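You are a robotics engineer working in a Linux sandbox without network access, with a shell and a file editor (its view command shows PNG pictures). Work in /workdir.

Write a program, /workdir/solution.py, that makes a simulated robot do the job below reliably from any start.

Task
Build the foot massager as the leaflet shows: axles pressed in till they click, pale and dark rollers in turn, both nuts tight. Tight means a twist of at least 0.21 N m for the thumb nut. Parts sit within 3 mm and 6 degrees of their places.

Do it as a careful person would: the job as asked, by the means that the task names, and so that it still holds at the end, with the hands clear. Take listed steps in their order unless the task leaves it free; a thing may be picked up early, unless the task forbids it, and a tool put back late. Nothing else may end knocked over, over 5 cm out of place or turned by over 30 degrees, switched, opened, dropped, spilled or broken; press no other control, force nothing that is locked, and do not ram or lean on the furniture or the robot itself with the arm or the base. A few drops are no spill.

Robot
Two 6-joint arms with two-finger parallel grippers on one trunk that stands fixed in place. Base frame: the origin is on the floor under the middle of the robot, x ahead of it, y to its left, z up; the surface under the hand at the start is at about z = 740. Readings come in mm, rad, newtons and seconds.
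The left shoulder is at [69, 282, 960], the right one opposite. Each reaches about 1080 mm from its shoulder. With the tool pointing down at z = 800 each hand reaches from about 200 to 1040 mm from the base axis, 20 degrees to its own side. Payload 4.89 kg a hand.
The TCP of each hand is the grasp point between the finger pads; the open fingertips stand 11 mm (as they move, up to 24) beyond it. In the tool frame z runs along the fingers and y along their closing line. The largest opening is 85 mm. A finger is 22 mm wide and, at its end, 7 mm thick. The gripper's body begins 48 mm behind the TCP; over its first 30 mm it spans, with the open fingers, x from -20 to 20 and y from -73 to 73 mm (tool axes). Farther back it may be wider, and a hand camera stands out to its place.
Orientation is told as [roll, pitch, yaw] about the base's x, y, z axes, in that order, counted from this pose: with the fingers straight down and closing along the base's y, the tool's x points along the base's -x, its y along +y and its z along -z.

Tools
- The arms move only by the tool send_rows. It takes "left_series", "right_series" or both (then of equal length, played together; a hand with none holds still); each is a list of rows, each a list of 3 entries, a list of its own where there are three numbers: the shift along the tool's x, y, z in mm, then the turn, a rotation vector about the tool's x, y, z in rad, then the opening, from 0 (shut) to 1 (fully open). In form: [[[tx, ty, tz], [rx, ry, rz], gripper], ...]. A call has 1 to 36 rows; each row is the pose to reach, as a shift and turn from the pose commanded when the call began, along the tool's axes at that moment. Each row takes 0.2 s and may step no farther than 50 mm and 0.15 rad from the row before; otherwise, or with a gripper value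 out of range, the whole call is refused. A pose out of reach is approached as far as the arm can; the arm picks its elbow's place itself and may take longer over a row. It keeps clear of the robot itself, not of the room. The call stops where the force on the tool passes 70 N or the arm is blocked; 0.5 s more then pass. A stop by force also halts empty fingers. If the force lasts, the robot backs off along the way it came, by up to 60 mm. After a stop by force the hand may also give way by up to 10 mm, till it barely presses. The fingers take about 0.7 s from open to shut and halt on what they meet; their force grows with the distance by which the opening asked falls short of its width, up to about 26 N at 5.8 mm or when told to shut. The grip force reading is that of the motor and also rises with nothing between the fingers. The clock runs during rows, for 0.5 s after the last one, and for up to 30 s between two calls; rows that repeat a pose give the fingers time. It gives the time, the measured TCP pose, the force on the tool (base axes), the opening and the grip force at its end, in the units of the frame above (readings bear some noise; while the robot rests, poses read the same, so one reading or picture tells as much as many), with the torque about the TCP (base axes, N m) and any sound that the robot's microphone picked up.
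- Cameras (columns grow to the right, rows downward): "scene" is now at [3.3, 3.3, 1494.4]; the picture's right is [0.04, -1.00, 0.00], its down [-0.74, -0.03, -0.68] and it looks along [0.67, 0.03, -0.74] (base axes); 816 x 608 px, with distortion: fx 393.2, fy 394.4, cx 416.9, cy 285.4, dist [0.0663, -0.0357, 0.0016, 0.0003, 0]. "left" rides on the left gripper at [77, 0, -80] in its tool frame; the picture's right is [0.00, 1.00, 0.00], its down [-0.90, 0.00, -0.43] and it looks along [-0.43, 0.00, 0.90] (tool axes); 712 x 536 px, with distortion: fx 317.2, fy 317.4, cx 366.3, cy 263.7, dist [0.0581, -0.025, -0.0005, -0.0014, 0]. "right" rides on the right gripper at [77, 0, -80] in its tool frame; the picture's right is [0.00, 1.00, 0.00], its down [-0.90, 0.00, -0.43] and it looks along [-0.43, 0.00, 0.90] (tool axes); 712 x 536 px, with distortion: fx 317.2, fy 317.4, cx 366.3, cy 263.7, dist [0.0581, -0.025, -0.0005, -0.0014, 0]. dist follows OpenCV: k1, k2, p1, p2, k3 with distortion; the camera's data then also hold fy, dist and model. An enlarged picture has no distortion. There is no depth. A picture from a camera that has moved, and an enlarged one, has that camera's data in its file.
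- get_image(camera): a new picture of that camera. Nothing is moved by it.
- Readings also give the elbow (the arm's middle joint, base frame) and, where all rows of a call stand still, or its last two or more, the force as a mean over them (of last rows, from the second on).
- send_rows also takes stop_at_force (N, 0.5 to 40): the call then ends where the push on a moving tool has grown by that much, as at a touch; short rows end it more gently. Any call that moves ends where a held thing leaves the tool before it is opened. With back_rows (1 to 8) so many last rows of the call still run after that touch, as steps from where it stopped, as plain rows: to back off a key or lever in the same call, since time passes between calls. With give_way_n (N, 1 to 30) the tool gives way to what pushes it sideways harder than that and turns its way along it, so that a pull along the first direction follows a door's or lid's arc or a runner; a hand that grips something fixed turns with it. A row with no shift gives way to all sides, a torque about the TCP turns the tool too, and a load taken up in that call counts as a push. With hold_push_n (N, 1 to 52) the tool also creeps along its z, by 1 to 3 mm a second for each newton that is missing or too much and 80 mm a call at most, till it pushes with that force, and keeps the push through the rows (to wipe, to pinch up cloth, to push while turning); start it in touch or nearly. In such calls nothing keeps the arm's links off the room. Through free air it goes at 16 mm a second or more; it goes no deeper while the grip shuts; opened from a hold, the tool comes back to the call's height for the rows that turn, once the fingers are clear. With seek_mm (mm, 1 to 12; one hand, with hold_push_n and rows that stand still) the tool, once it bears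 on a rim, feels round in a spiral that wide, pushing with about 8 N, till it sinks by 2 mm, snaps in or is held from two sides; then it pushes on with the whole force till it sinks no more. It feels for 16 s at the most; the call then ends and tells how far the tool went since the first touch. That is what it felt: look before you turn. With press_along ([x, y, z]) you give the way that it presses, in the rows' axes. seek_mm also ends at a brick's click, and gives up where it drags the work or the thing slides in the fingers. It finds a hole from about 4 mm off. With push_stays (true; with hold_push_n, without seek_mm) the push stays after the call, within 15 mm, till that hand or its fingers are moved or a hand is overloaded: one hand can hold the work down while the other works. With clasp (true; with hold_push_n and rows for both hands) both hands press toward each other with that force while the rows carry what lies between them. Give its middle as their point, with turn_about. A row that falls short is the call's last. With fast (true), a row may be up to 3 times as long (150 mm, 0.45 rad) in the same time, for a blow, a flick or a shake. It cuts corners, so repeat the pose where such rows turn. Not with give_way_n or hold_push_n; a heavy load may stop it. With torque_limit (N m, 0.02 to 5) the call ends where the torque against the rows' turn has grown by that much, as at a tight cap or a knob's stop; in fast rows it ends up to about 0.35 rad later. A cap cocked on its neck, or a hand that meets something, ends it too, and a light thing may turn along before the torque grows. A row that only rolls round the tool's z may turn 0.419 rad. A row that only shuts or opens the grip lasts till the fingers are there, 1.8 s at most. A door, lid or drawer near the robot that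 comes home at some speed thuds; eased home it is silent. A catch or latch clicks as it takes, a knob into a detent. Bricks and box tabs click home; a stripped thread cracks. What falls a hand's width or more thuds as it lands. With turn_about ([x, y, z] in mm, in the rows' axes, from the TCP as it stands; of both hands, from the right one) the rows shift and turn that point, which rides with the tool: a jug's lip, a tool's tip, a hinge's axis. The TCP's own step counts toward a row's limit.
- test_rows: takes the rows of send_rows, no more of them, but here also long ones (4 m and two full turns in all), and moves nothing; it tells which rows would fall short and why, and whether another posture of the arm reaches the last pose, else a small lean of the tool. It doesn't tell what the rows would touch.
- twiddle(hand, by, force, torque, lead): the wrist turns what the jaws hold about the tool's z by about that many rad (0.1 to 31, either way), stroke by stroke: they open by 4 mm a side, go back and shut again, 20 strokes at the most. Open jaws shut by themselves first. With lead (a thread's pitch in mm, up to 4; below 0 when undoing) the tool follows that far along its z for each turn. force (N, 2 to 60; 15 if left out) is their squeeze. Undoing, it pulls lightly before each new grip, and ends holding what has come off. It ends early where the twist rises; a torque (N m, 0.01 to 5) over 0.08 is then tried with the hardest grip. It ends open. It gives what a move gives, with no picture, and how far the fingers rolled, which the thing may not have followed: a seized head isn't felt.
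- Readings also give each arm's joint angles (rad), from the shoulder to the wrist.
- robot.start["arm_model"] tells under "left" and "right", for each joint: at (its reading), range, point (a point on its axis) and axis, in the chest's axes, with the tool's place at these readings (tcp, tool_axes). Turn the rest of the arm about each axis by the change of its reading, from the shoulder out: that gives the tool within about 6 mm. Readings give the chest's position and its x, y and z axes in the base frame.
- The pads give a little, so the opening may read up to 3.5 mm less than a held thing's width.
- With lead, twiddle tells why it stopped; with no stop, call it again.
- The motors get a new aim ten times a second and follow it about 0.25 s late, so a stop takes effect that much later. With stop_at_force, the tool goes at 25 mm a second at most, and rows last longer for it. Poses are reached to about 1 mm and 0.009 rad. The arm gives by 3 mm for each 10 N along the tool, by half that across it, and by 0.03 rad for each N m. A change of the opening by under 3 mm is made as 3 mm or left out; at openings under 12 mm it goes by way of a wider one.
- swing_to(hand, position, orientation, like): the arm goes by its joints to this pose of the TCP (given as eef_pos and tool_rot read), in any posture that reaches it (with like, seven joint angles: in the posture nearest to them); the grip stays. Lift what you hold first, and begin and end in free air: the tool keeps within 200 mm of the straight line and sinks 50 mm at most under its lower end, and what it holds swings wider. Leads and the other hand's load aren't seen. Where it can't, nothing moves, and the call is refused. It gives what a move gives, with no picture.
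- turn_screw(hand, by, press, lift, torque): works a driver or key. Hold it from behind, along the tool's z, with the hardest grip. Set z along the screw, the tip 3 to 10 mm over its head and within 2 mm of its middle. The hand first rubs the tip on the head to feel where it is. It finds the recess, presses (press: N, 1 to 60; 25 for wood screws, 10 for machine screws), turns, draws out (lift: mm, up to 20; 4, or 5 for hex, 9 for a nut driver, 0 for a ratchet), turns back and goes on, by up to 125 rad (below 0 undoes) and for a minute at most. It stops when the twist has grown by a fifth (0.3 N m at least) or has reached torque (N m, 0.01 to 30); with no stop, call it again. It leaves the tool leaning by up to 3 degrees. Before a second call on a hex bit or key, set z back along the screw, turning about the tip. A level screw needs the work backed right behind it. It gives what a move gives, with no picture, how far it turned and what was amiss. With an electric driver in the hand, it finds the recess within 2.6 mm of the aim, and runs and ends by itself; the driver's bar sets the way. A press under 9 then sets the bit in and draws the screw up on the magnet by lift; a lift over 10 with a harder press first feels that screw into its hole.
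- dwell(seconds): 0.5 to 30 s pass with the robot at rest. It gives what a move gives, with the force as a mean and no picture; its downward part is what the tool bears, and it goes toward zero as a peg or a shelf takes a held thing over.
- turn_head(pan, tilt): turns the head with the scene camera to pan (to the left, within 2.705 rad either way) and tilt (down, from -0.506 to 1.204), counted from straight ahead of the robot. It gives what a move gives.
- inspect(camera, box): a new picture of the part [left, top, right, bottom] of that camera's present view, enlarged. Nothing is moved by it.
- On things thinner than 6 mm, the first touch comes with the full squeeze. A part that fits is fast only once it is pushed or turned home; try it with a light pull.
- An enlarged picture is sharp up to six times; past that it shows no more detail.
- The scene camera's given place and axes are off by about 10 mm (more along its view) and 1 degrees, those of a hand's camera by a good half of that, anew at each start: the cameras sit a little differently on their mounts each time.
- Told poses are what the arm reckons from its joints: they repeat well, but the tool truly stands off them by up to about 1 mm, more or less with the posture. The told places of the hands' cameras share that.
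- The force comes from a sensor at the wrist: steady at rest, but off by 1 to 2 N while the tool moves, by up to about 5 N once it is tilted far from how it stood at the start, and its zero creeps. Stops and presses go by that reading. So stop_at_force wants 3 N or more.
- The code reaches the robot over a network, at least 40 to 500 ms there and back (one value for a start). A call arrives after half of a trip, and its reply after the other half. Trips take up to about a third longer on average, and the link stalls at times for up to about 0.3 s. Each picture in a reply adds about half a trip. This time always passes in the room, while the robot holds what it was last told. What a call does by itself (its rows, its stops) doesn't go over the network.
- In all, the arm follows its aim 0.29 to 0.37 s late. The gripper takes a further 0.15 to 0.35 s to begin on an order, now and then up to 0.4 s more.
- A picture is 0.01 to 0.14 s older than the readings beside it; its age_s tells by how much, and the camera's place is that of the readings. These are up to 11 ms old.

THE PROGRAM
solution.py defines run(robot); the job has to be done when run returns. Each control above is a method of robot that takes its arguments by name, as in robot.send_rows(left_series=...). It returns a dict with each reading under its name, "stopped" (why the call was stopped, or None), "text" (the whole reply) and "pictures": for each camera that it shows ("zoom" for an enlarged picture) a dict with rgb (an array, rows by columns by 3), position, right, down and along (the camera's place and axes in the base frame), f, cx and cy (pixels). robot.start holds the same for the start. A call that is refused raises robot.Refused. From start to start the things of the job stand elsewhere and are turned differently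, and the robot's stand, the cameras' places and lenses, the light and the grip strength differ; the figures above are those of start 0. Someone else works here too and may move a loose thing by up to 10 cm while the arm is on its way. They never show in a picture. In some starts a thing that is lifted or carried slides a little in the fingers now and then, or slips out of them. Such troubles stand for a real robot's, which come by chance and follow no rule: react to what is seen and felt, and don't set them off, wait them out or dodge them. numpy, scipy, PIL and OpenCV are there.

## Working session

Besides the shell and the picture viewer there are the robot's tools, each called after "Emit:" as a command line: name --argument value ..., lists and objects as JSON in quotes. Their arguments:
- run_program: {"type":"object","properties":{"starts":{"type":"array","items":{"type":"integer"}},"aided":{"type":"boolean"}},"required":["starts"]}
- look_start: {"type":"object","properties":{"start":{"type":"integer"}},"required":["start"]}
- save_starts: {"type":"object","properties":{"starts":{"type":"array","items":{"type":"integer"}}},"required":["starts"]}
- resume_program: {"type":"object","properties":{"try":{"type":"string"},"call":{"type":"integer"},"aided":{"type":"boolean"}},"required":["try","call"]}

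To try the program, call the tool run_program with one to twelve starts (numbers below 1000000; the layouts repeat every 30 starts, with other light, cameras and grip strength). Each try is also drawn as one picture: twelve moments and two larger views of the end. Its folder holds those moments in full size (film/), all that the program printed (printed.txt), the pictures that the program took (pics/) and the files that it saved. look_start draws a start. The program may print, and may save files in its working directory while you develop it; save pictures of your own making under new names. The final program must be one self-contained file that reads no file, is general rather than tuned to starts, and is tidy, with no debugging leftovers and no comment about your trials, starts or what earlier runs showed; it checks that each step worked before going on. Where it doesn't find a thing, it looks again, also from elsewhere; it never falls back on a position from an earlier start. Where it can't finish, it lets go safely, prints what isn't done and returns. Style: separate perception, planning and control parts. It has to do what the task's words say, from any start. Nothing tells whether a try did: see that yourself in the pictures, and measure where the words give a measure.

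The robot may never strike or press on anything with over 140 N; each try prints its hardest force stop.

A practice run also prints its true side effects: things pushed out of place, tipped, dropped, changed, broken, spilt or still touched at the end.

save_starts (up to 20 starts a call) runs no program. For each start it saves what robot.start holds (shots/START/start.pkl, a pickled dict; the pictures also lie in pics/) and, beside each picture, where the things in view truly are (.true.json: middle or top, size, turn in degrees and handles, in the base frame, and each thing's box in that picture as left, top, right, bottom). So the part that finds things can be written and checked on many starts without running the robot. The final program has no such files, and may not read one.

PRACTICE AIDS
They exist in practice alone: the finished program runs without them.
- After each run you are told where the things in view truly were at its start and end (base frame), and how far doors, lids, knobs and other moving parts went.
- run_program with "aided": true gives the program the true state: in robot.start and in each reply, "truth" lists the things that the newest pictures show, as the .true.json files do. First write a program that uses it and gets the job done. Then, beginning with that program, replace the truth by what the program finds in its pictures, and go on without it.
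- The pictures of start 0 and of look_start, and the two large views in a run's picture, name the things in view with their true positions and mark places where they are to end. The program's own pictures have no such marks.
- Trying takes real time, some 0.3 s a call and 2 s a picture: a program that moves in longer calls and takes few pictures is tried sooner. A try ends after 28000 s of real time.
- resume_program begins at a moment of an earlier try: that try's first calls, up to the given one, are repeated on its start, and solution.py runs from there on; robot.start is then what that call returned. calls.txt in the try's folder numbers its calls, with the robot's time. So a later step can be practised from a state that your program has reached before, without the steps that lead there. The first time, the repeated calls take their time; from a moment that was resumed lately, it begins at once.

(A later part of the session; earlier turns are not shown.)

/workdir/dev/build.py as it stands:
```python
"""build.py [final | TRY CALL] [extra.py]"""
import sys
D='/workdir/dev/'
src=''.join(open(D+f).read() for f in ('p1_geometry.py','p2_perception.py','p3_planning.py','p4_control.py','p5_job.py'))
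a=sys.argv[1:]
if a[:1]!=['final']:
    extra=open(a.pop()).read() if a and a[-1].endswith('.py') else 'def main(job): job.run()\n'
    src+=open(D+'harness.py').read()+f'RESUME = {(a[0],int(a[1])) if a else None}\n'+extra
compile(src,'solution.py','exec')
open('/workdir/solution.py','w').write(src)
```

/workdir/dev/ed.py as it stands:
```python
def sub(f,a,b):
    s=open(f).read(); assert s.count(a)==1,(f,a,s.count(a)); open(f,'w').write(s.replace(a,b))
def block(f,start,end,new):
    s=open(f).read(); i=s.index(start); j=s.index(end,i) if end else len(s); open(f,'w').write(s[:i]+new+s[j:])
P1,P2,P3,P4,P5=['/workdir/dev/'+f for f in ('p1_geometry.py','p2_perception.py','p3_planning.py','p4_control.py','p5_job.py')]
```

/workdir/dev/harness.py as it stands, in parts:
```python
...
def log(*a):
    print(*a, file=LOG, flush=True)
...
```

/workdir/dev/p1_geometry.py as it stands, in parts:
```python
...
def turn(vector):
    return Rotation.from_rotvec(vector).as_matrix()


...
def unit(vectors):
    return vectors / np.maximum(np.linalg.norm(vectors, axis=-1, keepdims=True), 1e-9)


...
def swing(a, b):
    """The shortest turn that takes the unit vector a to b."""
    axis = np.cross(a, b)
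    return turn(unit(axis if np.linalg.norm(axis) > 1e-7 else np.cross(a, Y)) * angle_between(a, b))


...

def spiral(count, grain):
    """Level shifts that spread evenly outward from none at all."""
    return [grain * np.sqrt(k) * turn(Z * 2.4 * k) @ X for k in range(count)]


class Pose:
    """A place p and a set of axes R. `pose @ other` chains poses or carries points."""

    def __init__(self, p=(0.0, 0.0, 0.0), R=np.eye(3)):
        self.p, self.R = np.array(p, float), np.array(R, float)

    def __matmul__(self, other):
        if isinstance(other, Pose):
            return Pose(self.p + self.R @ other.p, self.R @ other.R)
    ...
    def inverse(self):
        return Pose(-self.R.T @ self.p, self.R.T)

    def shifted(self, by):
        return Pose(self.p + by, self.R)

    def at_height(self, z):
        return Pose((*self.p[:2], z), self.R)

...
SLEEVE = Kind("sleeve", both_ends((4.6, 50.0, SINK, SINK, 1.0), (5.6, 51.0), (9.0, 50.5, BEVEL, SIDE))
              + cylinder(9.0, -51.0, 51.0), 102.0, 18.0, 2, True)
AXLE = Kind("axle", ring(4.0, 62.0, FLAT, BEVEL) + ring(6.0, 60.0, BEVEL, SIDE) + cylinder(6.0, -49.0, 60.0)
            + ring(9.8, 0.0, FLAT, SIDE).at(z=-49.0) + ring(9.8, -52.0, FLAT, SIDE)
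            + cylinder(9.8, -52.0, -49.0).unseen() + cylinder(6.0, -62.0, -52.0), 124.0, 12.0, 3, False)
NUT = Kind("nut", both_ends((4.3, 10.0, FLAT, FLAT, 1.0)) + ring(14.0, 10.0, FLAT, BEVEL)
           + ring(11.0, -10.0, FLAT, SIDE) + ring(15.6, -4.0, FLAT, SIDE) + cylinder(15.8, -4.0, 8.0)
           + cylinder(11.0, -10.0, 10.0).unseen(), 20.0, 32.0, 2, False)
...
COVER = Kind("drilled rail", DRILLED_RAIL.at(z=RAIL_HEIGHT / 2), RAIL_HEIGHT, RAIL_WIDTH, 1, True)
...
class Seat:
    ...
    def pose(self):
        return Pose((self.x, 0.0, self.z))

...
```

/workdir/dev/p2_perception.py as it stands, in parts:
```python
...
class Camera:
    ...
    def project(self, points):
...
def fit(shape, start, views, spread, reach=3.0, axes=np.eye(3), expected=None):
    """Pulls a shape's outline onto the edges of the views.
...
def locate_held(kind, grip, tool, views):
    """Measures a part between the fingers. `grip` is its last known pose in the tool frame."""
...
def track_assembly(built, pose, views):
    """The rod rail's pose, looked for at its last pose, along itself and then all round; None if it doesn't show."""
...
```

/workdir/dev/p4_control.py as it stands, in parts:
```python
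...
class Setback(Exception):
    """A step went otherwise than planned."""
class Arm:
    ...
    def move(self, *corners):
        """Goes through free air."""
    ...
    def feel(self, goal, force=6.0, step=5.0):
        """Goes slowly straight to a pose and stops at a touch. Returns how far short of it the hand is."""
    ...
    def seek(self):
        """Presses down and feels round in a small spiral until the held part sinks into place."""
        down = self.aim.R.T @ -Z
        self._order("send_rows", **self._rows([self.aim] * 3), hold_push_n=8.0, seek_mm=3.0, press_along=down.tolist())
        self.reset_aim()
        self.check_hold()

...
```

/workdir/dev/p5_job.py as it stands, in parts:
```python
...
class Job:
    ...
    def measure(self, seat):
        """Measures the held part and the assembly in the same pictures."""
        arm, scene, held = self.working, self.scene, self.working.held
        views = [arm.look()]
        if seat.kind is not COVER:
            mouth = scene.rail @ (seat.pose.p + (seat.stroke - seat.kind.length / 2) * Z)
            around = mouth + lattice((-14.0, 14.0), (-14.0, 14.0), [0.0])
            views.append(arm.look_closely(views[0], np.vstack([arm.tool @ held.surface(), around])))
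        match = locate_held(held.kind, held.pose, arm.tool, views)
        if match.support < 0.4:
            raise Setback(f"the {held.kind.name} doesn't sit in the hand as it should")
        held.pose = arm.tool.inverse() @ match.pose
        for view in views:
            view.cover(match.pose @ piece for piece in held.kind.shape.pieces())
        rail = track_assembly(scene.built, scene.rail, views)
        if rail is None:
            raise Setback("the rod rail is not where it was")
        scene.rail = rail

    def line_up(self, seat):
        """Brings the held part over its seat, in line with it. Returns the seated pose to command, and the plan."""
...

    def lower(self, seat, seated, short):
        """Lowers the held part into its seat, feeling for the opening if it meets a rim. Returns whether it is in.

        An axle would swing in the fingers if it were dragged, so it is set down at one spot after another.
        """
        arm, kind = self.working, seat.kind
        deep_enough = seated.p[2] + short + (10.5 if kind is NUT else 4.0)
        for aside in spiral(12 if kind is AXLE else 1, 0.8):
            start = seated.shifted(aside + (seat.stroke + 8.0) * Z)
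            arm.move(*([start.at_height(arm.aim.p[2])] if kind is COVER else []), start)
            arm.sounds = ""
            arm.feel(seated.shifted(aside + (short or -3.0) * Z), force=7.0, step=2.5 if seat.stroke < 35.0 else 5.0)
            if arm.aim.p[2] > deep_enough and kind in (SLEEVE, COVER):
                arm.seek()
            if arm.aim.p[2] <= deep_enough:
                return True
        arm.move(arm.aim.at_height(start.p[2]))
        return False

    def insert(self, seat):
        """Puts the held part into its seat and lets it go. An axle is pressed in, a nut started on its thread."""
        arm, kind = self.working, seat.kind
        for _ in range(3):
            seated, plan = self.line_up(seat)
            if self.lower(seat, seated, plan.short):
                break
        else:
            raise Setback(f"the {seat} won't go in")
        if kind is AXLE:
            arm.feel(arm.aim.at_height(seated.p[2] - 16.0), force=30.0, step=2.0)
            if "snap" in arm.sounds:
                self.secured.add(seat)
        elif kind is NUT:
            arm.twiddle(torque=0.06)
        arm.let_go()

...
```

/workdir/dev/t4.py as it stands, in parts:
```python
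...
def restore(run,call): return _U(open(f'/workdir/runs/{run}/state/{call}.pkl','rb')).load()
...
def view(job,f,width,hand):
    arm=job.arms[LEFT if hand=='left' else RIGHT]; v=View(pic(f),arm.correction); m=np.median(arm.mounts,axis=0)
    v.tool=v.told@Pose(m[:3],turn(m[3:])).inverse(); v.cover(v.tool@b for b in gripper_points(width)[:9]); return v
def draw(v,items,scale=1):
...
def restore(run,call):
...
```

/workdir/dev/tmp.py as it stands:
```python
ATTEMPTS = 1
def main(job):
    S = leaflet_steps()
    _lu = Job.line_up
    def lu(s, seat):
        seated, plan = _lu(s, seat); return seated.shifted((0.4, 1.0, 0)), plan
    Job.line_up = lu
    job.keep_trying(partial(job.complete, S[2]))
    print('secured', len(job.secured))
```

```bash
cd /workdir; cut -c1-230 runs/024_start15/log.txt | grep -v -E 'plan_placements|track_level' | tail -44; cat /tmp/r0.txt /tmp/r1.txt | cut -c1-130 | grep -v ' True '; ls runs/024_start15/pics | tail -8
```

```text
  #120 look d[-0.17  1.55 -0.21] r[ 2.98  1.72 -1.83]
    confirm_part 0.4s axle [875.18 317.81 749.8 ] t90 d[-0.6   2.18 -1.2 ] r[-2.72 -0.52  1.87]
  #121 324.0 send l n2  [861.6, 387.1, 792.8] [0.002, 0.609, 1.757] F [0.8, -0.1, 1.0] M -0.08 w 26.0 0.1  
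  #122 326.6 send l n7 {'stop_at_force': 6.0} [864.6, 370.1, 768.4] [0.002, 0.609, 1.759] F [1.1, -0.2, 0.8] M -0.09 w 26.0 0.0  
  #123 328.6 send l n1  [864.6, 370.3, 768.5] [0.002, 0.609, 1.759] F [0.9, 0.0, 1.1] M -0.09 w 11.7 43.1  
  #125 340.0 send l n36  [751.4, 140.5, 996.9] [-0.663, -0.503, 0.438] F [0.0, 0.8, 1.2] M -0.1 w 11.7 42.6  
  #126 342.8 send l n8  [705.6, 45.8, 996.4] [0.0, -0.958, -0.358] F [-0.4, 1.1, 1.0] M -0.14 w 11.7 42.5  
  #127 348.2 send l n21 {'stop_at_force': 6.0} [705.4, 46.3, 899.4] [-0.002, -0.958, -0.356] F [-0.5, 0.9, 1.7] M -0.09 w 11.7 43.0  
  #128 look d[-0.68 -0.43  0.26] r[0.48 2.07 0.1 ]
    locate_held 0.5s s0.85 v0.88 d[0.87 0.26 5.27] r[ 4.27 -6.18 -6.13] grip [32.83  0.26 51.33]
    track_assembly 0.2s d[ 0.41 -0.15  0.31] r[-0.62  0.19 -1.96] at [704.95  -6.22 757.03]
  #130 351.7 send l n2  [689.4, 54.1, 883.6] [-0.002, -0.958, -0.356] F [-0.3, 1.3, 1.2] M -0.15 w 11.7 43.0  
  #131 354.2 send l n10 {'stop_at_force': 7.0} [689.5, 54.0, 873.9] [-0.002, -0.967, -0.356] F [0.1, 1.2, 2.2] M -0.16 w 11.7 42.7 stopped in row 8 (left hand): TOUCH 
  #132 355.7 send l n2  [688.3, 54.1, 882.7] [-0.002, -0.963, -0.356] F [-0.7, 1.4, 0.8] M -0.16 w 11.7 42.4  
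  #133 358.2 send l n10 {'stop_at_force': 7.0} [688.2, 54.1, 874.0] [-0.002, -0.967, -0.356] F [0.1, 0.6, 2.8] M -0.1 w 11.7 43.3 stopped in row 7 (left hand): TOUCH 
  #134 359.7 send l n2  [689.1, 53.2, 882.9] [-0.002, -0.963, -0.356] F [-0.5, 0.7, 0.8] M -0.1 w 11.7 43.0  
  #135 362.1 send l n10 {'stop_at_force': 7.0} [689.2, 53.1, 873.5] [-0.002, -0.972, -0.356] F [0.0, 0.4, 2.9] M -0.07 w 11.7 43.4 stopped in row 7 (left hand): TOUCH 
  #136 363.6 send l n2  [689.1, 54.9, 882.8] [-0.005, -0.962, -0.352] F [-0.3, 0.8, 0.7] M -0.12 w 11.7 42.4  
  #137 366.1 send l n10 {'stop_at_force': 7.0} [689.4, 55.1, 873.8] [-0.005, -0.971, -0.352] F [0.0, 0.8, 2.4] M -0.13 w 11.7 42.3 stopped in row 8 (left hand): TOUCH 
  #138 367.6 send l n2  [687.2, 53.5, 883.0] [0.007, -0.958, -0.363] F [-0.6, 0.9, 1.0] M -0.13 w 11.7 42.6  
  #139 370.1 send l n10 {'stop_at_force': 7.0} [687.5, 53.7, 874.0] [0.005, -0.963, -0.361] F [0.1, 1.1, 2.7] M -0.11 w 11.7 42.6 stopped in row 8 (left hand): TOUCH 
  #140 371.6 send l n2  [690.4, 53.4, 882.8] [0.004, -0.962, -0.36] F [-0.7, 1.2, 0.8] M -0.14 w 11.7 43.2  
  #141 374.1 send l n10 {'stop_at_force': 7.0} [690.5, 53.2, 873.8] [0.003, -0.965, -0.359] F [0.5, 0.5, 2.9] M -0.12 w 11.7 43.4 stopped in row 8 (left hand): TOUCH 
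  #142 375.6 send l n2  [688.4, 55.4, 883.0] [0.002, -0.96, -0.359] F [-0.7, 1.0, 1.0] M -0.12 w 11.7 42.5  
  #143 378.1 send l n10 {'stop_at_force': 7.0} [688.7, 55.3, 873.6] [0.003, -0.965, -0.36] F [0.4, 0.4, 2.5] M -0.1 w 11.7 42.3 stopped in row 8 (left hand): TOUCH 
  #144 379.6 send l n2  [688.1, 52.0, 883.2] [0.004, -0.962, -0.359] F [-0.5, 1.1, 1.0] M -0.14 w 11.7 42.7  
  #145 382.0 send l n10 {'stop_at_force': 7.0} [688.4, 52.2, 873.6] [0.004, -0.965, -0.36] F [0.4, 0.5, 2.7] M -0.11 w 11.7 42.7 stopped in row 8 (left hand): TOUCH 
  #146 383.7 send l n2  [691.1, 54.5, 883.3] [0.003, -0.962, -0.36] F [-0.6, 0.7, 0.6] M -0.09 w 11.7 43.0  
  #147 386.1 send l n10 {'stop_at_force': 7.0} [691.8, 54.4, 873.6] [0.003, -0.965, -0.359] F [0.4, 0.4, 2.2] M -0.1 w 11.7 42.8 stopped in row 8 (left hand): TOUCH 
  #148 387.6 send l n2  [686.9, 54.8, 883.2] [0.004, -0.96, -0.36] F [-0.5, 0.9, 0.6] M -0.13 w 11.7 42.8  
  #149 390.1 send l n10 {'stop_at_force': 7.0} [687.4, 55.0, 873.5] [0.003, -0.965, -0.36] F [0.6, 0.6, 2.6] M -0.13 w 11.7 42.9 stopped in row 8 (left hand): TOUCH 
  #150 391.6 send l n2  [689.9, 51.3, 883.3] [0.003, -0.962, -0.36] F [-0.5, 1.2, 1.1] M -0.15 w 11.7 43.2  
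  #151 394.2 send l n10 {'stop_at_force': 7.0} [690.8, 51.4, 873.4] [0.003, -0.965, -0.36] F [-0.1, 0.7, 2.7] M -0.09 w 11.7 42.4 stopped in row 8 (left hand): TOUCH 
  #152 395.7 send l n2  [689.8, 56.3, 883.3] [0.002, -0.962, -0.359] F [-0.9, 1.1, 1.0] M -0.13 w 11.7 42.9  
  #153 398.2 send l n10 {'stop_at_force': 7.0} [690.4, 56.3, 873.5] [0.002, -0.967, -0.358] F [0.2, 0.8, 2.5] M -0.1 w 11.7 42.8 stopped in row 8 (left hand): TOUCH 
  #154 399.6 send l n2  [690.0, 56.1, 883.1] [0.0, -0.962, -0.356] F [-0.6, 0.9, 0.5] M -0.12 w 11.7 42.5  
  #156 402.7 send l n6  [702.8, 46.4, 918.2] [0.011, -0.951, -0.367] F [-0.6, 1.5, 1.3] M -0.17 w 11.7 42.7  
  #157 404.9 send l n5 {'stop_at_force': 6.0} [702.7, 46.5, 903.2] [0.011, -0.951, -0.367] F [-0.7, 0.8, 1.6] M -0.09 w 11.7 42.6  
  #158 look d[-0.3  -0.65 -0.58] r[0.47 2.38 2.09]
    locate_held 0.4s s0.85 v0.89 d[ 1.17  0.36 -4.78] r[-3.19 89.47  5.1 ] grip [34.    0.61 46.56]
    track_assembly 0.3s d[-0.07 -0.23 -0.31] r[-0.1   0.12  0.48] at [704.88  -6.45 756.72]
  #160 408.5 send l n3  [703.2, 47.1, 899.4] [0.0, -1.049, -0.356] F [-0.6, 1.0, 1.5] M -0.12 w 11.7 43.3  
!! SETBACK the axle has shifted in the fingers
== END rss 185 cpu 10.346314519
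018_start40 False {'sleeve': 1.3, 'dark': 0.7, 'pale': 0.68, 'nut': 0.9, 'axle': 0.8} []
020_start19 68 [('axle', array([786., 133., 752.]), 97)] {'axle': [0.91]}
020_start19 252 [('axle', array([880., 336., 745.]), 93)] {'axle': [0.75]}
020_start19 383 [('axle', array([880., 476., 747.]), 93)] {'axle': [0.9]}
020_start19 547 [('axle', array([879., 487., 747.]), 93)] {'axle': [0.91]}
020_start19 694 [('axle', array([869., 475., 747.]), 93)] {'axle': [0.79]}
022_start15 91 [('axle', array([832., 311., 750.]), 97)] {'axle': [0.9]}
022_start15 171 [('axle', array([862., 428., 746.]), 93)] {'axle': [0.88]}
022_start18 109 [('axle', array([782., 206., 751.]), 97)] {'axle': [0.84]}
019_start14 50 [('axle', array([641., 192., 749.]), 97)] {'axle': [0.83]}
020_start19 170 [('axle', array([879., 326., 746.]), 93)] {'axle': [0.8]}
020_start19 301 [('axle', array([899., 375., 747.]), 93)] {'axle': [0.78]}
020_start19 465 [('axle', array([880., 469., 746.]), 93)] {'axle': [0.92]}
020_start19 633 [('axle', array([869., 475., 747.]), 93)] {'axle': [0.76]}
020_start19 752 [('axle', array([869., 475., 747.]), 93)] {'axle': [0.77]}
022_start15 139 [('axle', array([736.,  33., 821.]), 154)] {'axle': [0.9]}
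022_start18 71 [('axle', array([776., 341., 810.]), 0)] {'axle': [0.8]}
160_left.json
160_left.png
161_zoom.json
161_zoom.png
193_left.json
193_left.png
194_zoom.json
194_zoom.png
```

```bash
cd /workdir; cat > dev/x.py <<'EOF'
exec(open('/workdir/dev/t4.py').read())
run='024_start15'; job=restore('022_start15',101)
fs=sorted(glob.glob(f'/workdir/runs/{run}/pics/*.png'),key=lambda f:int(os.path.basename(f).split('_')[0])); print([os.path.basename(f) for f in fs])
V=[view(job,f'/workdir/runs/{run}/pics/{n}.png',11.7,'left') for n in ('160_left','161_zoom')]
tool=V[0].tool
grip=Pose([32.83,.26,51.33],turn(Y*(np.pi+0.958)))
print('tilt',(tool@grip).tilt, (tool@grip).p)
m=locate_held(AXLE,grip,tool,V); print(m.support,(tool.inverse()@m.pose).p,m.pose.axis, 'tip',m.pose@(-62*Z))
eye=V[0].pose.p; s=unit(m.pose.p-eye); print('eye',eye,'sight',s,np.linalg.norm(m.pose.p-eye))
for d in (-6,-4,-3,-2,-1,0,1,2,4):
    st=m.pose.shifted(d*s); ax=swing(Z,s)
    q=fit(AXLE.shape,st,V,(2,2,.02,.05,.05,.05),reach=1.0,axes=ax)
    print(d,round(q.support,3),'tip',q.pose@(-62*Z),'axis',q.pose.axis*1000)
ims=[draw(v,[(AXLE.shape,m.pose)],2) for v in V]
cv2.imwrite('/tmp/a.png',ims[1])
EOF
python3 dev/x.py
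```

```text
['129_left.png', '135_left.png', '151_left.png', '160_left.png', '161_zoom.png', '193_left.png', '194_zoom.png']
tilt 0.0005365660344501655 [726.43  39.   843.2 ]
0.854939341545105 [32.83  0.21 51.34] [-0.    0.01  1.  ] tip [726.53  38.38 781.19]
eye [595.72  89.38 880.69] sight [ 0.9  -0.35 -0.26] 145.0250141442774
-6 0.6 tip [719.67  41.03 783.15] axis [ 23.02  -1.17 999.73]
-4 0.866 tip [727.07  38.16 781.92] axis [-70.59  35.94 996.86]
-3 0.872 tip [726.07  38.52 782.06] axis [-37.69  23.74 999.01]
-2 0.896 tip [724.81  38.99 782.39] axis [ -0.24   9.48 999.96]
-1 0.854 tip [727.73  37.91 780.85] axis [-38.27  23.34 998.99]
0 0.855 tip [726.55  38.37 781.19] axis [ -2.09   9.26 999.95]
1 0.829 tip [725.07  38.94 781.74] axis [ 39.24  -7.12 999.2 ]
2 0.764 tip [727.4   38.06 780.38] axis [ 12.09   3.47 999.92]
4 0.775 tip [729.25  37.34 779.07] axis [  8.1    5.12 999.95]
```

View /tmp/a.png

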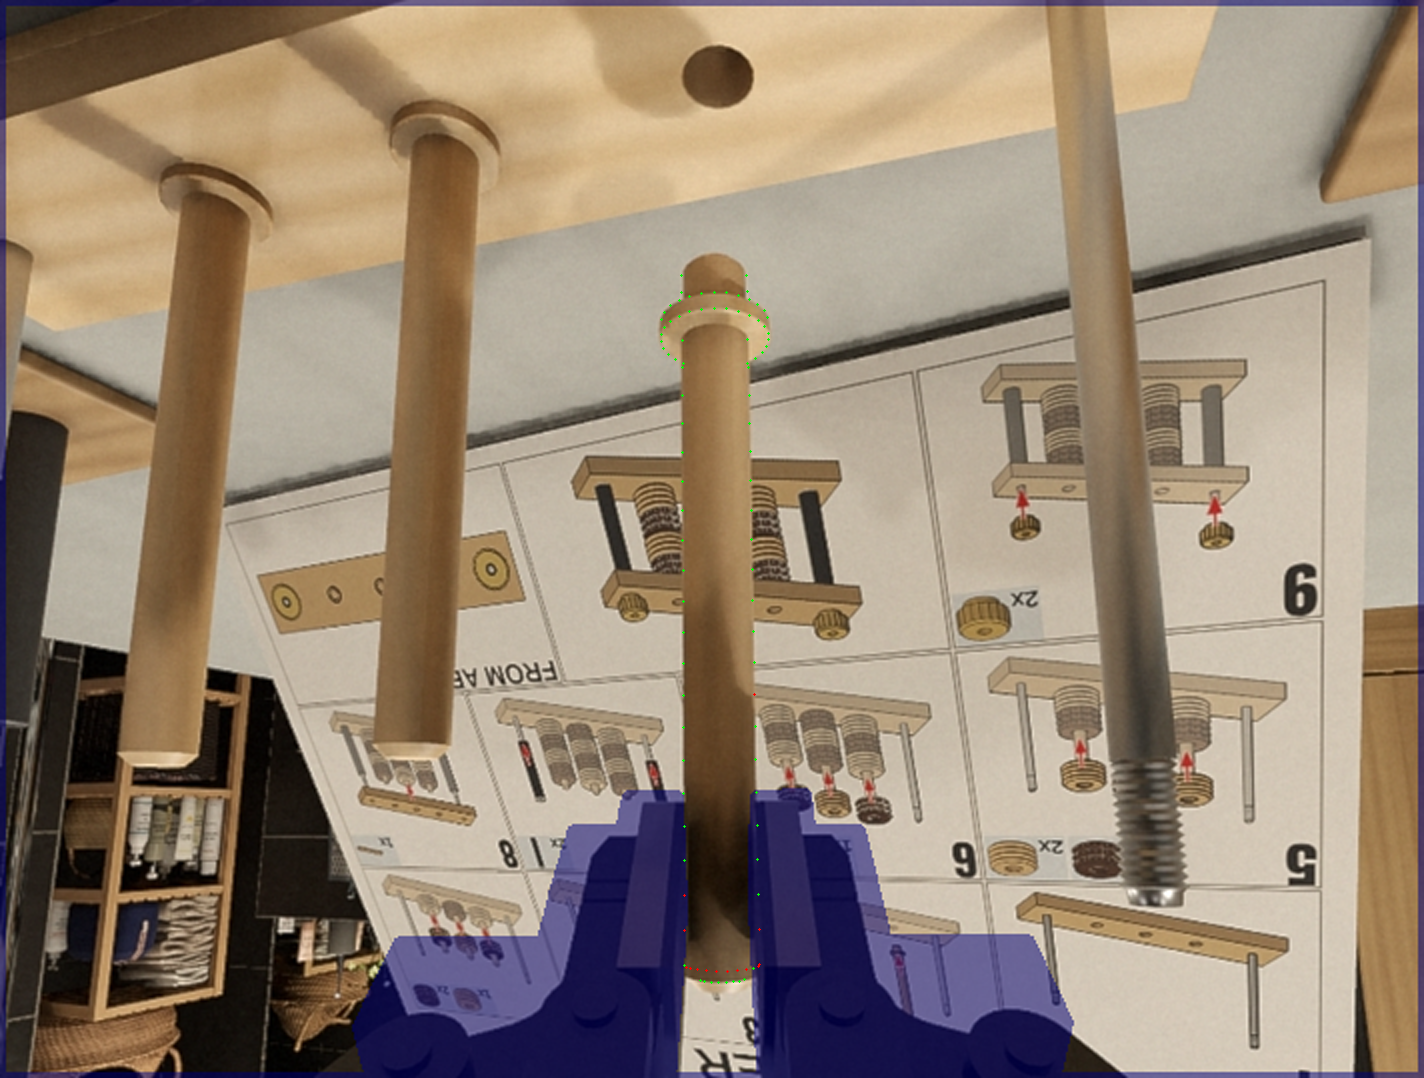

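```bash
cd /workdir; cat > dev/tmp_ed.py <<'EOF'
exec(open('/workdir/dev/ed.py').read())
block(P1,'def spiral(count','class Pose:','')
block(P5,'    def lower(self, seat','    def insert(self, seat)','''    def miss(self, seat):
        """The way to its hole from where the held axle has come down. That it stands on the rail fixes its distance."""
        arm, eye = self.working, self.measure(seat)
        sight = arm.tool @ arm.held.pose @ (-AXLE.length / 2 * Z) - eye
        mouth = self.scene.rail @ (seat.x * X)
        return mouth - eye - sight * (mouth - eye)[2] / sight[2]

    def lower(self, seat, seated, short):
        """Lowers the held part into its seat, and finds the opening if it meets a rim. Returns whether it is in."""
        arm, kind = self.working, seat.kind
        deep_enough = seated.p[2] + short + (10.5 if kind is NUT else 4.0)
        for _ in range(4):
            start = seated.shifted((seat.stroke + 8.0) * Z)
            arm.move(*([start.at_height(arm.aim.p[2])] if kind is COVER else []), start)
            arm.sounds = ""
            arm.feel(seated.shifted((short or -3.0) * Z), force=7.0, step=2.5 if seat.stroke < 35.0 else 5.0)
            if arm.aim.p[2] > deep_enough and kind in (SLEEVE, COVER):
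                arm.seek()
            if arm.aim.p[2] <= deep_enough:
                return True
            if kind is not AXLE or np.linalg.norm(miss := self.miss(seat)) > 6.0:
                break
            seated = Pose(arm.tool.p + miss, seated.R).at_height(seated.p[2])
        arm.move(arm.aim.at_height(start.p[2]))
        return False

''')
sub(P5,'''        """Measures the held part and the assembly in the same pictures."""''','''        """Measures the held part and the assembly in the same pictures. Returns the camera's place."""''')
sub(P5,'''            raise Setback("the rod rail is not where it was")
        scene.rail = rail
''','''            raise Setback("the rod rail is not where it was")
        scene.rail = rail
        return views[0].pose.p
''')
EOF
python3 dev/tmp_ed.py; awk 'length>120' dev/p[1-5]*.py
cat >> dev/harness.py <<'EOF'
_miss = Job.miss
def _miss2(s, seat):
    r = _miss(s, seat); log('    miss', r); return r
Job.miss = _miss2
EOF
python3 dev/build.py 022_start15 101 dev/tmp.py
```

```text
(no output)
```

Emit:
resume_program --try "022_start15" --call 101

```text
start 15: the program ran to its end; ended at 381 s after 48 calls; force stops 0; side effects: fm axle0 is still touched; picture: runs/025_start15/film.png
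truly, at the start (base frame, mm): rod rail middle [704.0, -7.0, 816.0], turned -96.0 degrees; pale roller middle [584.0, 357.0, 760.0], turned 79.0 degrees; dark roller middle [680.0, -235.0, 760.0], turned -90.0 degrees; pale roller middle [578.0, -216.0, 760.0], turned -36.0 degrees; dark roller middle [707.0, 358.0, 760.0], turned 74.0 degrees; pale roller middle [603.0, 288.0, 760.0], turned -91.0 degrees; dark roller middle [751.0, -328.0, 760.0], turned -167.0 degrees; pale roller middle [602.0, -315.0, 760.0], turned -90.0 degrees; dark roller middle [705.0, 280.0, 760.0], turned -174.0 degrees; pale roller middle [572.0, 183.0, 760.0], turned 45.0 degrees; dark roller middle [680.0, -395.0, 760.0], turned -90.0 degrees; pale roller middle [602.0, -417.0, 760.0], turned -61.0 degrees; dark roller middle [706.0, 206.0, 760.0], turned 18.0 degrees; spacer sleeve middle [760.0, -220.0, 799.0], turned -90.0 degrees; spacer sleeve middle [760.0, -280.0, 799.0], turned -90.0 degrees; drilled rail middle [581.0, 2.0, 749.0], turned -110.0 degrees
truly, at the end (base frame, mm): rod rail middle [705.0, -7.0, 816.0], turned -96.0 degrees; pale roller middle [584.0, 357.0, 760.0], turned 79.0 degrees; dark roller middle [680.0, -235.0, 760.0], turned -90.0 degrees; pale roller middle [578.0, -216.0, 760.0], turned -36.0 degrees; dark roller middle [751.0, -328.0, 760.0], turned -167.0 degrees; pale roller middle [602.0, -315.0, 760.0], turned -90.0 degrees; dark roller middle [705.0, 280.0, 760.0], turned -174.0 degrees; dark roller middle [680.0, -395.0, 760.0], turned -90.0 degrees; pale roller middle [602.0, -417.0, 760.0], turned -61.0 degrees; spacer sleeve middle [760.0, -220.0, 799.0], turned -90.0 degrees; spacer sleeve middle [760.0, -280.0, 799.0], turned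 -90.0 degrees; drilled rail middle [581.0, 2.0, 749.0], turned -110.0 degrees; axle middle [711.0, 44.0, 829.0], turned -1.0 degrees; axle middle [705.0, -7.0, 809.0], turned 174.0 degrees; axle middle [700.0, -58.0, 809.0], turned -173.0 degrees; thumb nut middle [829.0, -386.0, 750.0], turned 173.0 degrees
Setback: the axle has shifted in the fingers.
secured 2
```

```bash
cd /workdir; cut -c1-230 runs/025_start15/log.txt | grep -v -E 'plan_placements|track_level' | tail -40; ls runs/025_start15/pics | sort -n | tr '\n' ' '
```

```text
  #121 324.1 send l n2  [860.7, 388.8, 792.3] [-0.001, 0.618, 1.761] F [0.8, -0.2, 0.9] M -0.08 w 26.0 0.0  
  #122 326.8 send l n8 {'stop_at_force': 6.0} [864.0, 372.5, 768.2] [-0.001, 0.618, 1.761] F [0.5, -0.1, 1.3] M -0.06 w 26.0 0.1  
  #123 328.7 send l n1  [863.9, 372.1, 768.3] [-0.001, 0.618, 1.761] F [0.7, -0.5, 1.1] M -0.07 w 12.1 42.4  
  #125 339.7 send l n36  [751.7, 141.2, 996.8] [-0.662, -0.504, 0.441] F [-0.4, 0.7, 0.8] M -0.08 w 12.1 42.7  
  #126 342.5 send l n8  [705.1, 46.8, 996.1] [0.0, -0.962, -0.355] F [-0.4, 1.5, 1.3] M -0.17 w 12.1 42.8  
  #127 347.8 send l n21 {'stop_at_force': 6.0} [705.3, 47.3, 899.7] [-0.002, -0.962, -0.352] F [-0.2, 1.2, 1.5] M -0.15 w 12.1 42.5  
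  #128 look d[-0.8   0.19  0.1 ] r[-0.8  -1.72  3.46]
    locate_held 0.5s s0.87 v0.90 d[ 1.42 -0.08  5.57] r[  6.91 -17.67  -9.52] grip [33.31 -0.08 51.74]
    track_assembly 0.2s d[ 0.42 -0.32  0.09] r[-0.7   0.1  -2.08] at [704.96  -6.39 756.81]
  #130 351.5 send l n2  [703.4, 46.0, 904.4] [0.021, -0.941, -0.37] F [-0.8, 0.9, 0.6] M -0.1 w 12.1 43.1  
  #131 look d[-0.58 -0.59  0.3 ] r[ 1.3  -0.66  3.14]
    locate_held 0.5s s0.85 v0.92 d[-0.13  0.08  0.13] r[-0.63  6.51  0.87] grip [33.17  0.   51.86]
    track_assembly 0.3s d[-0.17  0.03  0.18] r[0.33 0.3  0.56] at [704.8   -6.36 756.99]
  #133 355.2 send l n2  [689.8, 52.6, 884.5] [0.021, -0.941, -0.37] F [-0.8, 0.9, 1.5] M -0.09 w 12.1 42.8  
  #134 357.8 send l n10 {'stop_at_force': 7.0} [689.9, 52.1, 874.7] [0.019, -0.942, -0.37] F [-0.5, 0.6, 2.8] M -0.11 w 12.1 42.8 stopped in row 8 (left hand): TOUCH 
  #135 look d[-0.5  -0.56  0.04] r[-0.01 -1.82  2.32]
    locate_held 0.6s s0.84 v0.92 d[ 0.32  0.28 -0.28] r[-2.07 -7.91  2.83] grip [33.5   0.28 51.58]
    track_assembly 0.3s d[ 0.14  0.11 -0.13] r[-0.68 -0.55 -2.06] at [704.94  -6.25 756.86]
    miss [ 1.81 -1.4   0.  ]
  #137 361.5 send l n2  [691.8, 51.0, 884.1] [0.021, -0.941, -0.37] F [-0.4, 0.8, 1.0] M -0.11 w 12.1 42.9  
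  #138 364.1 send l n10 {'stop_at_force': 7.0} [692.0, 50.6, 874.4] [0.017, -0.951, -0.368] F [-0.1, 1.0, 2.3] M -0.16 w 12.1 42.9 stopped in row 8 (left hand): TOUCH 
  #139 look d[ 0.39 -0.03  0.01] r[-3.48 -8.2   2.39]
    locate_held 0.6s s0.85 v0.93 d[-0.27  0.32 -0.46] r[-3.26 37.41  4.85] grip [33.23  0.59 51.12]
    track_assembly 0.3s d[ 0.27  0.02 -0.05] r[-0.24  0.14  0.38] at [705.2   -6.23 756.81]
    miss [ 0.83 -0.91  0.  ]
  #141 367.9 send l n2  [692.7, 50.7, 883.9] [0.014, -0.941, -0.367] F [-0.2, 1.4, 1.1] M -0.18 w 12.1 42.8  
  #142 370.5 send l n10 {'stop_at_force': 7.0} [692.8, 50.3, 874.2] [0.016, -0.951, -0.367] F [-0.3, 1.4, 2.4] M -0.1 w 11.7 41.9 stopped in row 8 (left hand): TOUCH 
  #143 look d[0.29 0.55 0.11] r[-4.78 -2.01  2.64]
    locate_held 0.5s s0.90 v0.87 d[ 0.43  0.05 -2.51] r[-0.33  3.54  0.48] grip [33.66  0.64 48.61]
    track_assembly 0.2s d[-0.08 -0.01 -0.04] r[-0.02  0.14  0.05] at [705.12  -6.24 756.78]
    miss [ 1.39 -0.91  0.  ]
  #145 374.1 send l n2  [693.8, 49.7, 883.9] [0.019, -0.939, -0.373] F [-0.5, 1.1, 0.8] M -0.13 w 11.7 43.0  
  #146 376.6 send l n10 {'stop_at_force': 7.0} [694.3, 49.6, 874.3] [0.019, -0.943, -0.375] F [0.5, 0.6, 2.8] M -0.12 w 11.7 42.7 stopped in row 8 (left hand): TOUCH 
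  #147 look d[-0.26 -0.1  -0.29] r[ 0.44 -0.04 -2.53]
    locate_held 0.6s s0.91 v0.90 d[-0.1  -0.02 -0.18] r[ 1.03 16.91 -1.59] grip [33.56  0.62 48.43]
    track_assembly 0.3s d[-0.17 -0.14 -0.28] r[0.38 0.01 0.28] at [704.95  -6.38 756.5 ]
    miss [ 1.36 -0.78  0.  ]
  #149 380.4 send l n2  [694.1, 49.5, 884.1] [0.019, -0.939, -0.373] F [-0.6, 1.3, 1.4] M -0.15 w 11.7 43.0  
!! SETBACK the axle has shifted in the fingers
== END rss 187 cpu 13.235833079
129_left.json 129_left.png 135_left.json 135_left.png 151_left.json 151_left.png 160_left.json 160_left.png 161_zoom.json 161_zoom.png 163_left.json 163_left.png 164_zoom.json 164_zoom.png 168_left.json 168_left.png 169_zoom.json 169_zoom.png 172_left.json 172_left.png 173_zoom.json 173_zoom.png 176_left.json 176_left.png 177_zoom.json 177_zoom.png 180_left.json 180_left.png 182_zoom.json 182_zoom.png 
```

```bash
cd /workdir; cat > dev/x.py <<'EOF'
exec(open('/workdir/dev/t4.py').read())
run='025_start15'; job=restore('022_start15',101)
ims=[]
for (a,b),g,pitch in zip((('168_left','169_zoom'),('172_left','173_zoom'),('176_left','177_zoom'),('180_left','182_zoom')),([33.5,.28,51.58],[33.23,.59,51.12],[33.66,.64,48.61],[33.56,.62,48.43]),(.935,.97,.975,.992)):
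    V=[view(job,f'/workdir/runs/{run}/pics/{n}.png',11.7,'left') for n in (a,b)]
    tool=V[0].tool; m=locate_held(AXLE,Pose(g,turn(Y*(np.pi+pitch))),tool,V)
    rail=track_assembly(job.scene.built,job.scene.rail,V); mouth=rail@(52*X); tip=m.pose@(-62*Z)
    print(m.support,m.pose.axis*1000,tip,mouth)
    v=V[1]; c=v.project(mouth); S=6
    im=cv2.resize(v.rgb[:,:,::-1],None,fx=S,fy=S,interpolation=cv2.INTER_CUBIC)
    A=np.linspace(0,2*np.pi,40); C=np.column_stack([6*np.cos(A),6*np.sin(A),0*A])
    for pts,col in ((mouth+C,(0,0,255)),(m.pose@(C-62*Z),(0,255,0))):
        for q in v.project(pts): cv2.circle(im,tuple(np.round((q+.5)*S-.5).astype(int).tolist()),2,col,-1)
    x,y=(c*S).astype(int); im=cv2.copyMakeBorder(im,300,300,300,300,cv2.BORDER_CONSTANT); ims.append(im[y+300-200:y+300+400,x+300-300:x+300+300][::-1,::-1])
cv2.imwrite('/tmp/a.png',np.vstack([np.hstack(ims[:2]),np.hstack(ims[2:])]))
EOF
python3 dev/x.py
```

```text
0.8488696813583374 [  2.51  -6.02 999.98] [709.91  46.31 755.43] [710.03  45.52 756.87]
0.8646379113197327 [ 26.06 -19.89 999.46] [710.86  45.94 755.66] [710.32  45.52 756.73]
0.913584291934967 [ 29.48 -17.65 999.41] [709.14  46.31 756.54] [710.23  45.5  756.71]
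0.8983837366104126 [ 52.29 -29.1  998.21] [708.7   46.16 756.44] [710.04  45.37 756.46]
```

View /tmp/a.png

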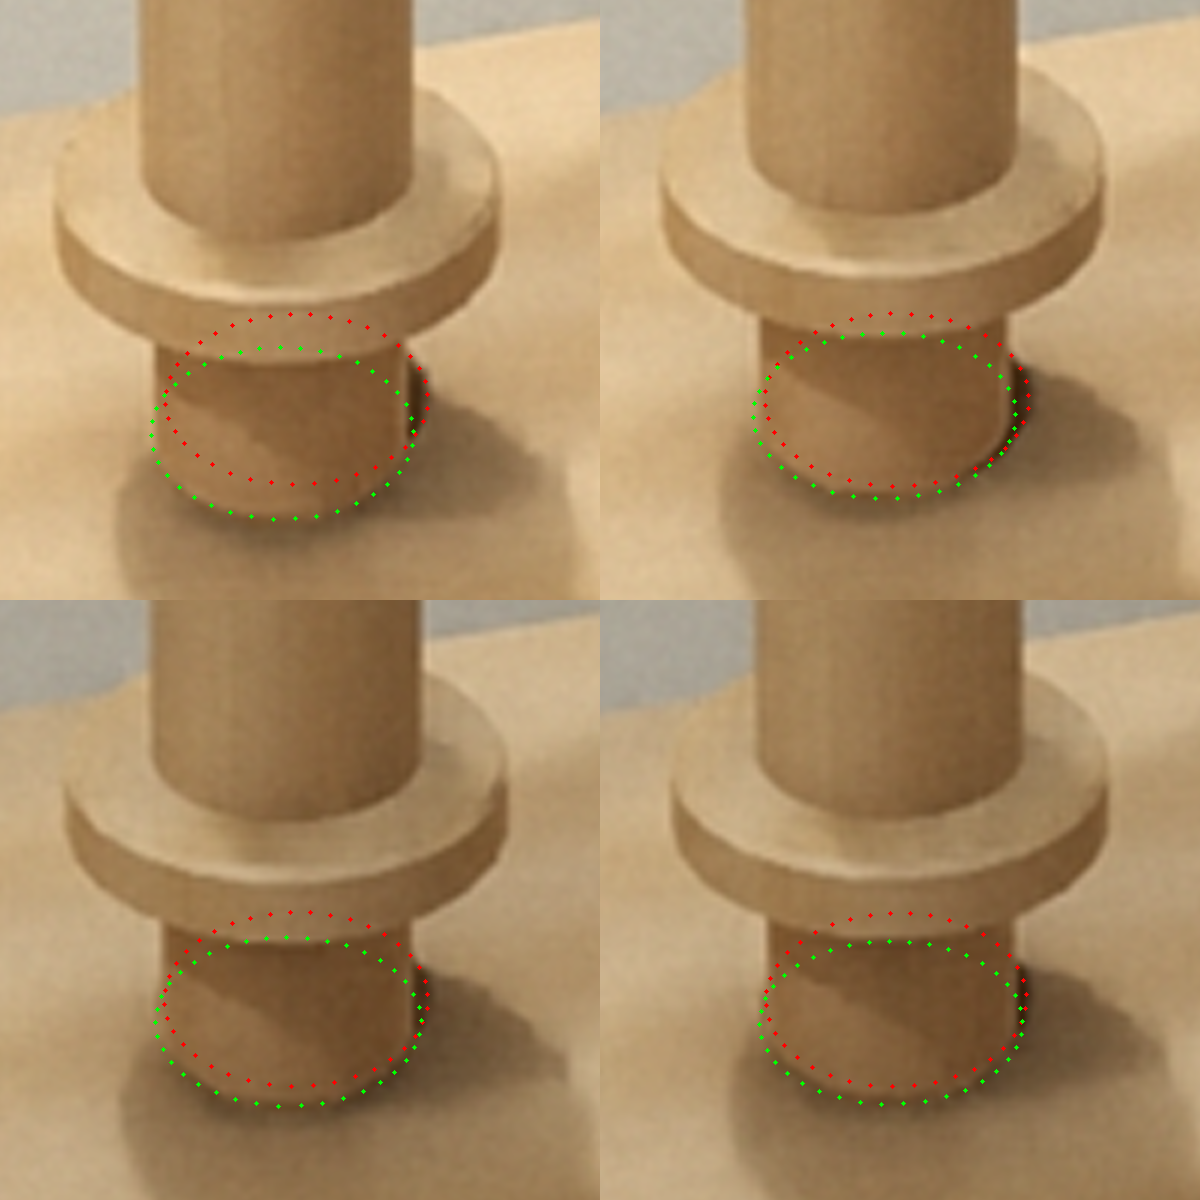

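```bash
cd /workdir; cat > dev/tmp_ed.py <<'EOF'
exec(open('/workdir/dev/ed.py').read())
block(P5,'    def miss(self, seat','    def insert(self, seat)','''    def find_foot(self, seat):
        """Where in the tool frame the held axle's foot is. That it has come down on the rail fixes its distance."""
        arm, eye = self.working, self.measure(seat)
        sight = arm.tool @ arm.held.pose @ (-AXLE.length / 2 * Z) - eye
        return arm.tool.inverse() @ (eye + sight * (self.scene.rail.p - eye)[2] / sight[2])

    def lower(self, seat, seated, short):
        """Lowers the held part into its seat, and finds the opening if it meets a rim. Returns whether it is in."""
        arm, kind = self.working, seat.kind
        deep_enough = seated.p[2] + short + (10.5 if kind is NUT else 4.0)
        unbent = arm.tool.R     # the wrist gives a little under a push
        for _ in range(5):
            start = seated.shifted((seat.stroke + 8.0) * Z)
            arm.move(*([start.at_height(arm.aim.p[2])] if kind is COVER else []), start)
            arm.sounds = ""
            arm.feel(seated.shifted((short or -3.0) * Z), force=7.0, step=2.5 if seat.stroke < 35.0 else 5.0)
            if arm.aim.p[2] > deep_enough and kind in (SLEEVE, COVER):
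                arm.seek()
            if arm.aim.p[2] <= deep_enough:
                return True
            if kind is not AXLE:
                break
            foot = seated.p + unbent @ self.find_foot(seat)
            miss = (self.scene.rail @ (seat.x * X) - foot) * (1, 1, 0)
            if np.linalg.norm(miss) > 6.0:
                break
            seated = seated.shifted(miss)
        arm.move(arm.aim.at_height(start.p[2]))
        return False

''')
block('/workdir/dev/harness.py','_miss = Job.miss',None,'''_foot = Job.find_foot
def _foot2(s, seat):
    r = _foot(s, seat); log('    foot', r, 'off', s.scene.rail @ (seat.x * X) - s.working.tool @ r); return r
Job.find_foot = _foot2
''')
EOF
python3 dev/tmp_ed.py; awk 'length>120' dev/p[1-5]*.py
python3 dev/build.py 022_start15 101 dev/tmp.py
```

```text
(no output)
```

Emit:
resume_program --try "022_start15" --call 101

```text
start 15: the program ran to its end; ended at 383 s after 49 calls; force stops 0; side effects: fm axle0 is still touched; picture: runs/026_start15/film.png
truly, at the start (base frame, mm): rod rail middle [704.0, -7.0, 816.0], turned -96.0 degrees; pale roller middle [584.0, 357.0, 760.0], turned 79.0 degrees; dark roller middle [680.0, -235.0, 760.0], turned -90.0 degrees; pale roller middle [578.0, -216.0, 760.0], turned -36.0 degrees; dark roller middle [707.0, 358.0, 760.0], turned 74.0 degrees; pale roller middle [603.0, 288.0, 760.0], turned -91.0 degrees; dark roller middle [751.0, -328.0, 760.0], turned -167.0 degrees; pale roller middle [602.0, -315.0, 760.0], turned -90.0 degrees; dark roller middle [705.0, 280.0, 760.0], turned -174.0 degrees; pale roller middle [572.0, 183.0, 760.0], turned 45.0 degrees; dark roller middle [680.0, -395.0, 760.0], turned -90.0 degrees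; pale roller middle [602.0, -417.0, 760.0], turned -61.0 degrees; dark roller middle [706.0, 206.0, 760.0], turned 18.0 degrees; spacer sleeve middle [760.0, -220.0, 799.0], turned -90.0 degrees; spacer sleeve middle [760.0, -280.0, 799.0], turned -90.0 degrees; drilled rail middle [581.0, 2.0, 749.0], turned -110.0 degrees
truly, at the end (base frame, mm): rod rail middle [705.0, -7.0, 816.0], turned -96.0 degrees; pale roller middle [584.0, 357.0, 760.0], turned 79.0 degrees; dark roller middle [680.0, -235.0, 760.0], turned -90.0 degrees; pale roller middle [578.0, -216.0, 760.0], turned -36.0 degrees; dark roller middle [751.0, -328.0, 760.0], turned -167.0 degrees; pale roller middle [602.0, -315.0, 760.0], turned -90.0 degrees; dark roller middle [705.0, 280.0, 760.0], turned -174.0 degrees; dark roller middle [680.0, -395.0, 760.0], turned -90.0 degrees; pale roller middle [602.0, -417.0, 760.0], turned -61.0 degrees; spacer sleeve middle [760.0, -220.0, 799.0], turned -90.0 degrees; spacer sleeve middle [760.0, -280.0, 799.0], turned -90.0 degrees; drilled rail middle [581.0, 2.0, 749.0], turned -110.0 degrees; axle middle [711.0, 44.0, 828.0], turned -6.0 degrees; axle middle [705.0, -7.0, 809.0], turned 174.0 degrees; axle middle [700.0, -58.0, 809.0], turned -173.0 degrees; thumb nut middle [829.0, -386.0, 750.0], turned 173.0 degrees
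Setback: the axle has shifted in the fingers.
secured 2
```

```bash
cd /workdir; cut -c1-230 runs/026_start15/log.txt | grep -v -E 'plan_placements|track_level' | tail -34
```

```text
    track_assembly 0.3s d[ 0.43 -0.37  0.1 ] r[-0.75  0.05 -2.16] at [704.97  -6.44 756.82]
  #130 351.8 send l n2  [690.3, 53.1, 881.9] [-0.002, -0.962, -0.358] F [0.2, 1.0, 1.5] M -0.15 w 11.7 43.1  
  #131 354.3 send l n10 {'stop_at_force': 7.0} [690.2, 53.1, 873.4] [-0.004, -0.965, -0.358] F [-0.1, 0.9, 2.8] M -0.13 w 11.7 42.4 stopped in row 7 (left hand): TOUCH 
  #132 look d[-0.77 -0.73  0.02] r[-1.92 -2.8  -2.56]
    locate_held 0.6s s0.91 v0.90 d[ 0.13  0.1  -0.3 ] r[-0.47 10.22  0.7 ] grip [32.21  0.28 49.28]
    track_assembly 0.3s d[0.   0.19 0.17] r[-0.58  0.26 -0.86] at [704.97  -6.24 756.99]
    foot [83.6  -0.21 83.87] off [ 1.2  -0.48 -0.08]
  #134 358.0 send l n2  [690.8, 52.3, 881.5] [-0.002, -0.962, -0.36] F [-0.4, 1.0, 1.1] M -0.13 w 11.7 42.7  
  #135 360.5 send l n10 {'stop_at_force': 7.0} [691.3, 52.0, 873.2] [-0.005, -0.967, -0.356] F [0.1, 0.7, 2.0] M -0.09 w 11.7 43.0 stopped in row 7 (left hand): TOUCH 
  #136 look d[-0.32 -0.63  0.11] r[-3.93 -3.52 -2.55]
    locate_held 0.6s s0.90 v0.90 d[ 0.28  0.08 -0.4 ] r[-0.79  5.88  1.19] grip [32.49  0.35 48.88]
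    track_assembly 0.2s d[ 0.04 -0.24 -0.1 ] r[ 0.23 -0.02  0.52] at [705.01  -6.48 756.89]
    foot [84.08 -0.05 83.  ] off [ 1.09  0.21 -0.06]
  #138 364.1 send l n2  [692.0, 52.1, 881.6] [0.005, -0.953, -0.365] F [-0.9, 1.1, 0.9] M -0.13 w 11.7 42.7  
  #139 366.5 send l n10 {'stop_at_force': 7.0} [692.0, 52.2, 873.4] [0.005, -0.962, -0.365] F [0.1, 0.6, 2.5] M -0.08 w 11.7 42.7 stopped in row 7 (left hand): TOUCH 
  #140 look d[-0.34 -0.11 -0.09] r[ 3.36 -1.5  -2.3 ]
    locate_held 0.6s s0.90 v0.89 d[ 0.24 -0.03 -0.37] r[-0.05 10.42  0.08] grip [32.73  0.32 48.51]
    track_assembly 0.3s d[ 0.01 -0.08 -0.08] r[-0.07 -0.4  -0.5 ] at [705.02  -6.56 756.81]
    foot [84.68 -0.07 82.24] off [ 1.43 -0.95 -0.07]
  #142 370.2 send l n2  [692.9, 52.2, 881.6] [0.005, -0.958, -0.365] F [-0.7, 1.0, 1.3] M -0.13 w 11.7 43.0  
  #143 372.6 send l n10 {'stop_at_force': 7.0} [693.2, 51.9, 873.2] [0.003, -0.965, -0.363] F [0.4, 1.1, 2.6] M -0.12 w 11.7 43.4 stopped in row 7 (left hand): TOUCH 
  #144 look d[ 0.09  0.44 -0.22] r[ 0.72 -4.22 -2.21]
    locate_held 0.6s s0.92 v0.90 d[ 0.41  0.14 -0.5 ] r[-1.13  9.89  1.78] grip [33.14  0.46 48.01]
    track_assembly 0.3s d[0.02 0.46 0.02] r[0.3  0.53 0.65] at [705.04  -6.1  756.83]
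    foot [85.42  0.2  80.8 ] off [ 1.1  -1.02 -0.05]
  #146 376.4 send l n2  [693.8, 50.5, 881.4] [0.002, -0.961, -0.361] F [-0.5, 1.0, 0.8] M -0.13 w 11.7 42.6  
  #147 378.9 send l n10 {'stop_at_force': 7.0} [694.4, 50.8, 873.0] [0.0, -0.967, -0.359] F [-0.1, 1.2, 2.3] M -0.15 w 11.7 43.1 stopped in row 7 (left hand): TOUCH 
  #148 look d[-0.25 -0.62  0.13] r[-2.55 -5.59 -1.69]
    locate_held 0.6s s0.90 v0.90 d[ 0.25  0.02 -0.55] r[-0.07 16.65  0.11] grip [33.39  0.48 47.46]
    track_assembly 0.3s d[-0.09 -0.36  0.23] r[-0.29  0.25  0.83] at [704.96  -6.47 757.05]
    foot [86.22  0.23 79.35] off [ 1.23 -0.2  -0.07]
  #150 382.6 send l n2  [694.0, 50.9, 881.3] [-0.005, -0.956, -0.356] F [-0.7, 1.0, 0.5] M -0.12 w 11.7 43.2  
!! SETBACK the axle has shifted in the fingers
== END rss 186 cpu 14.175096637
```

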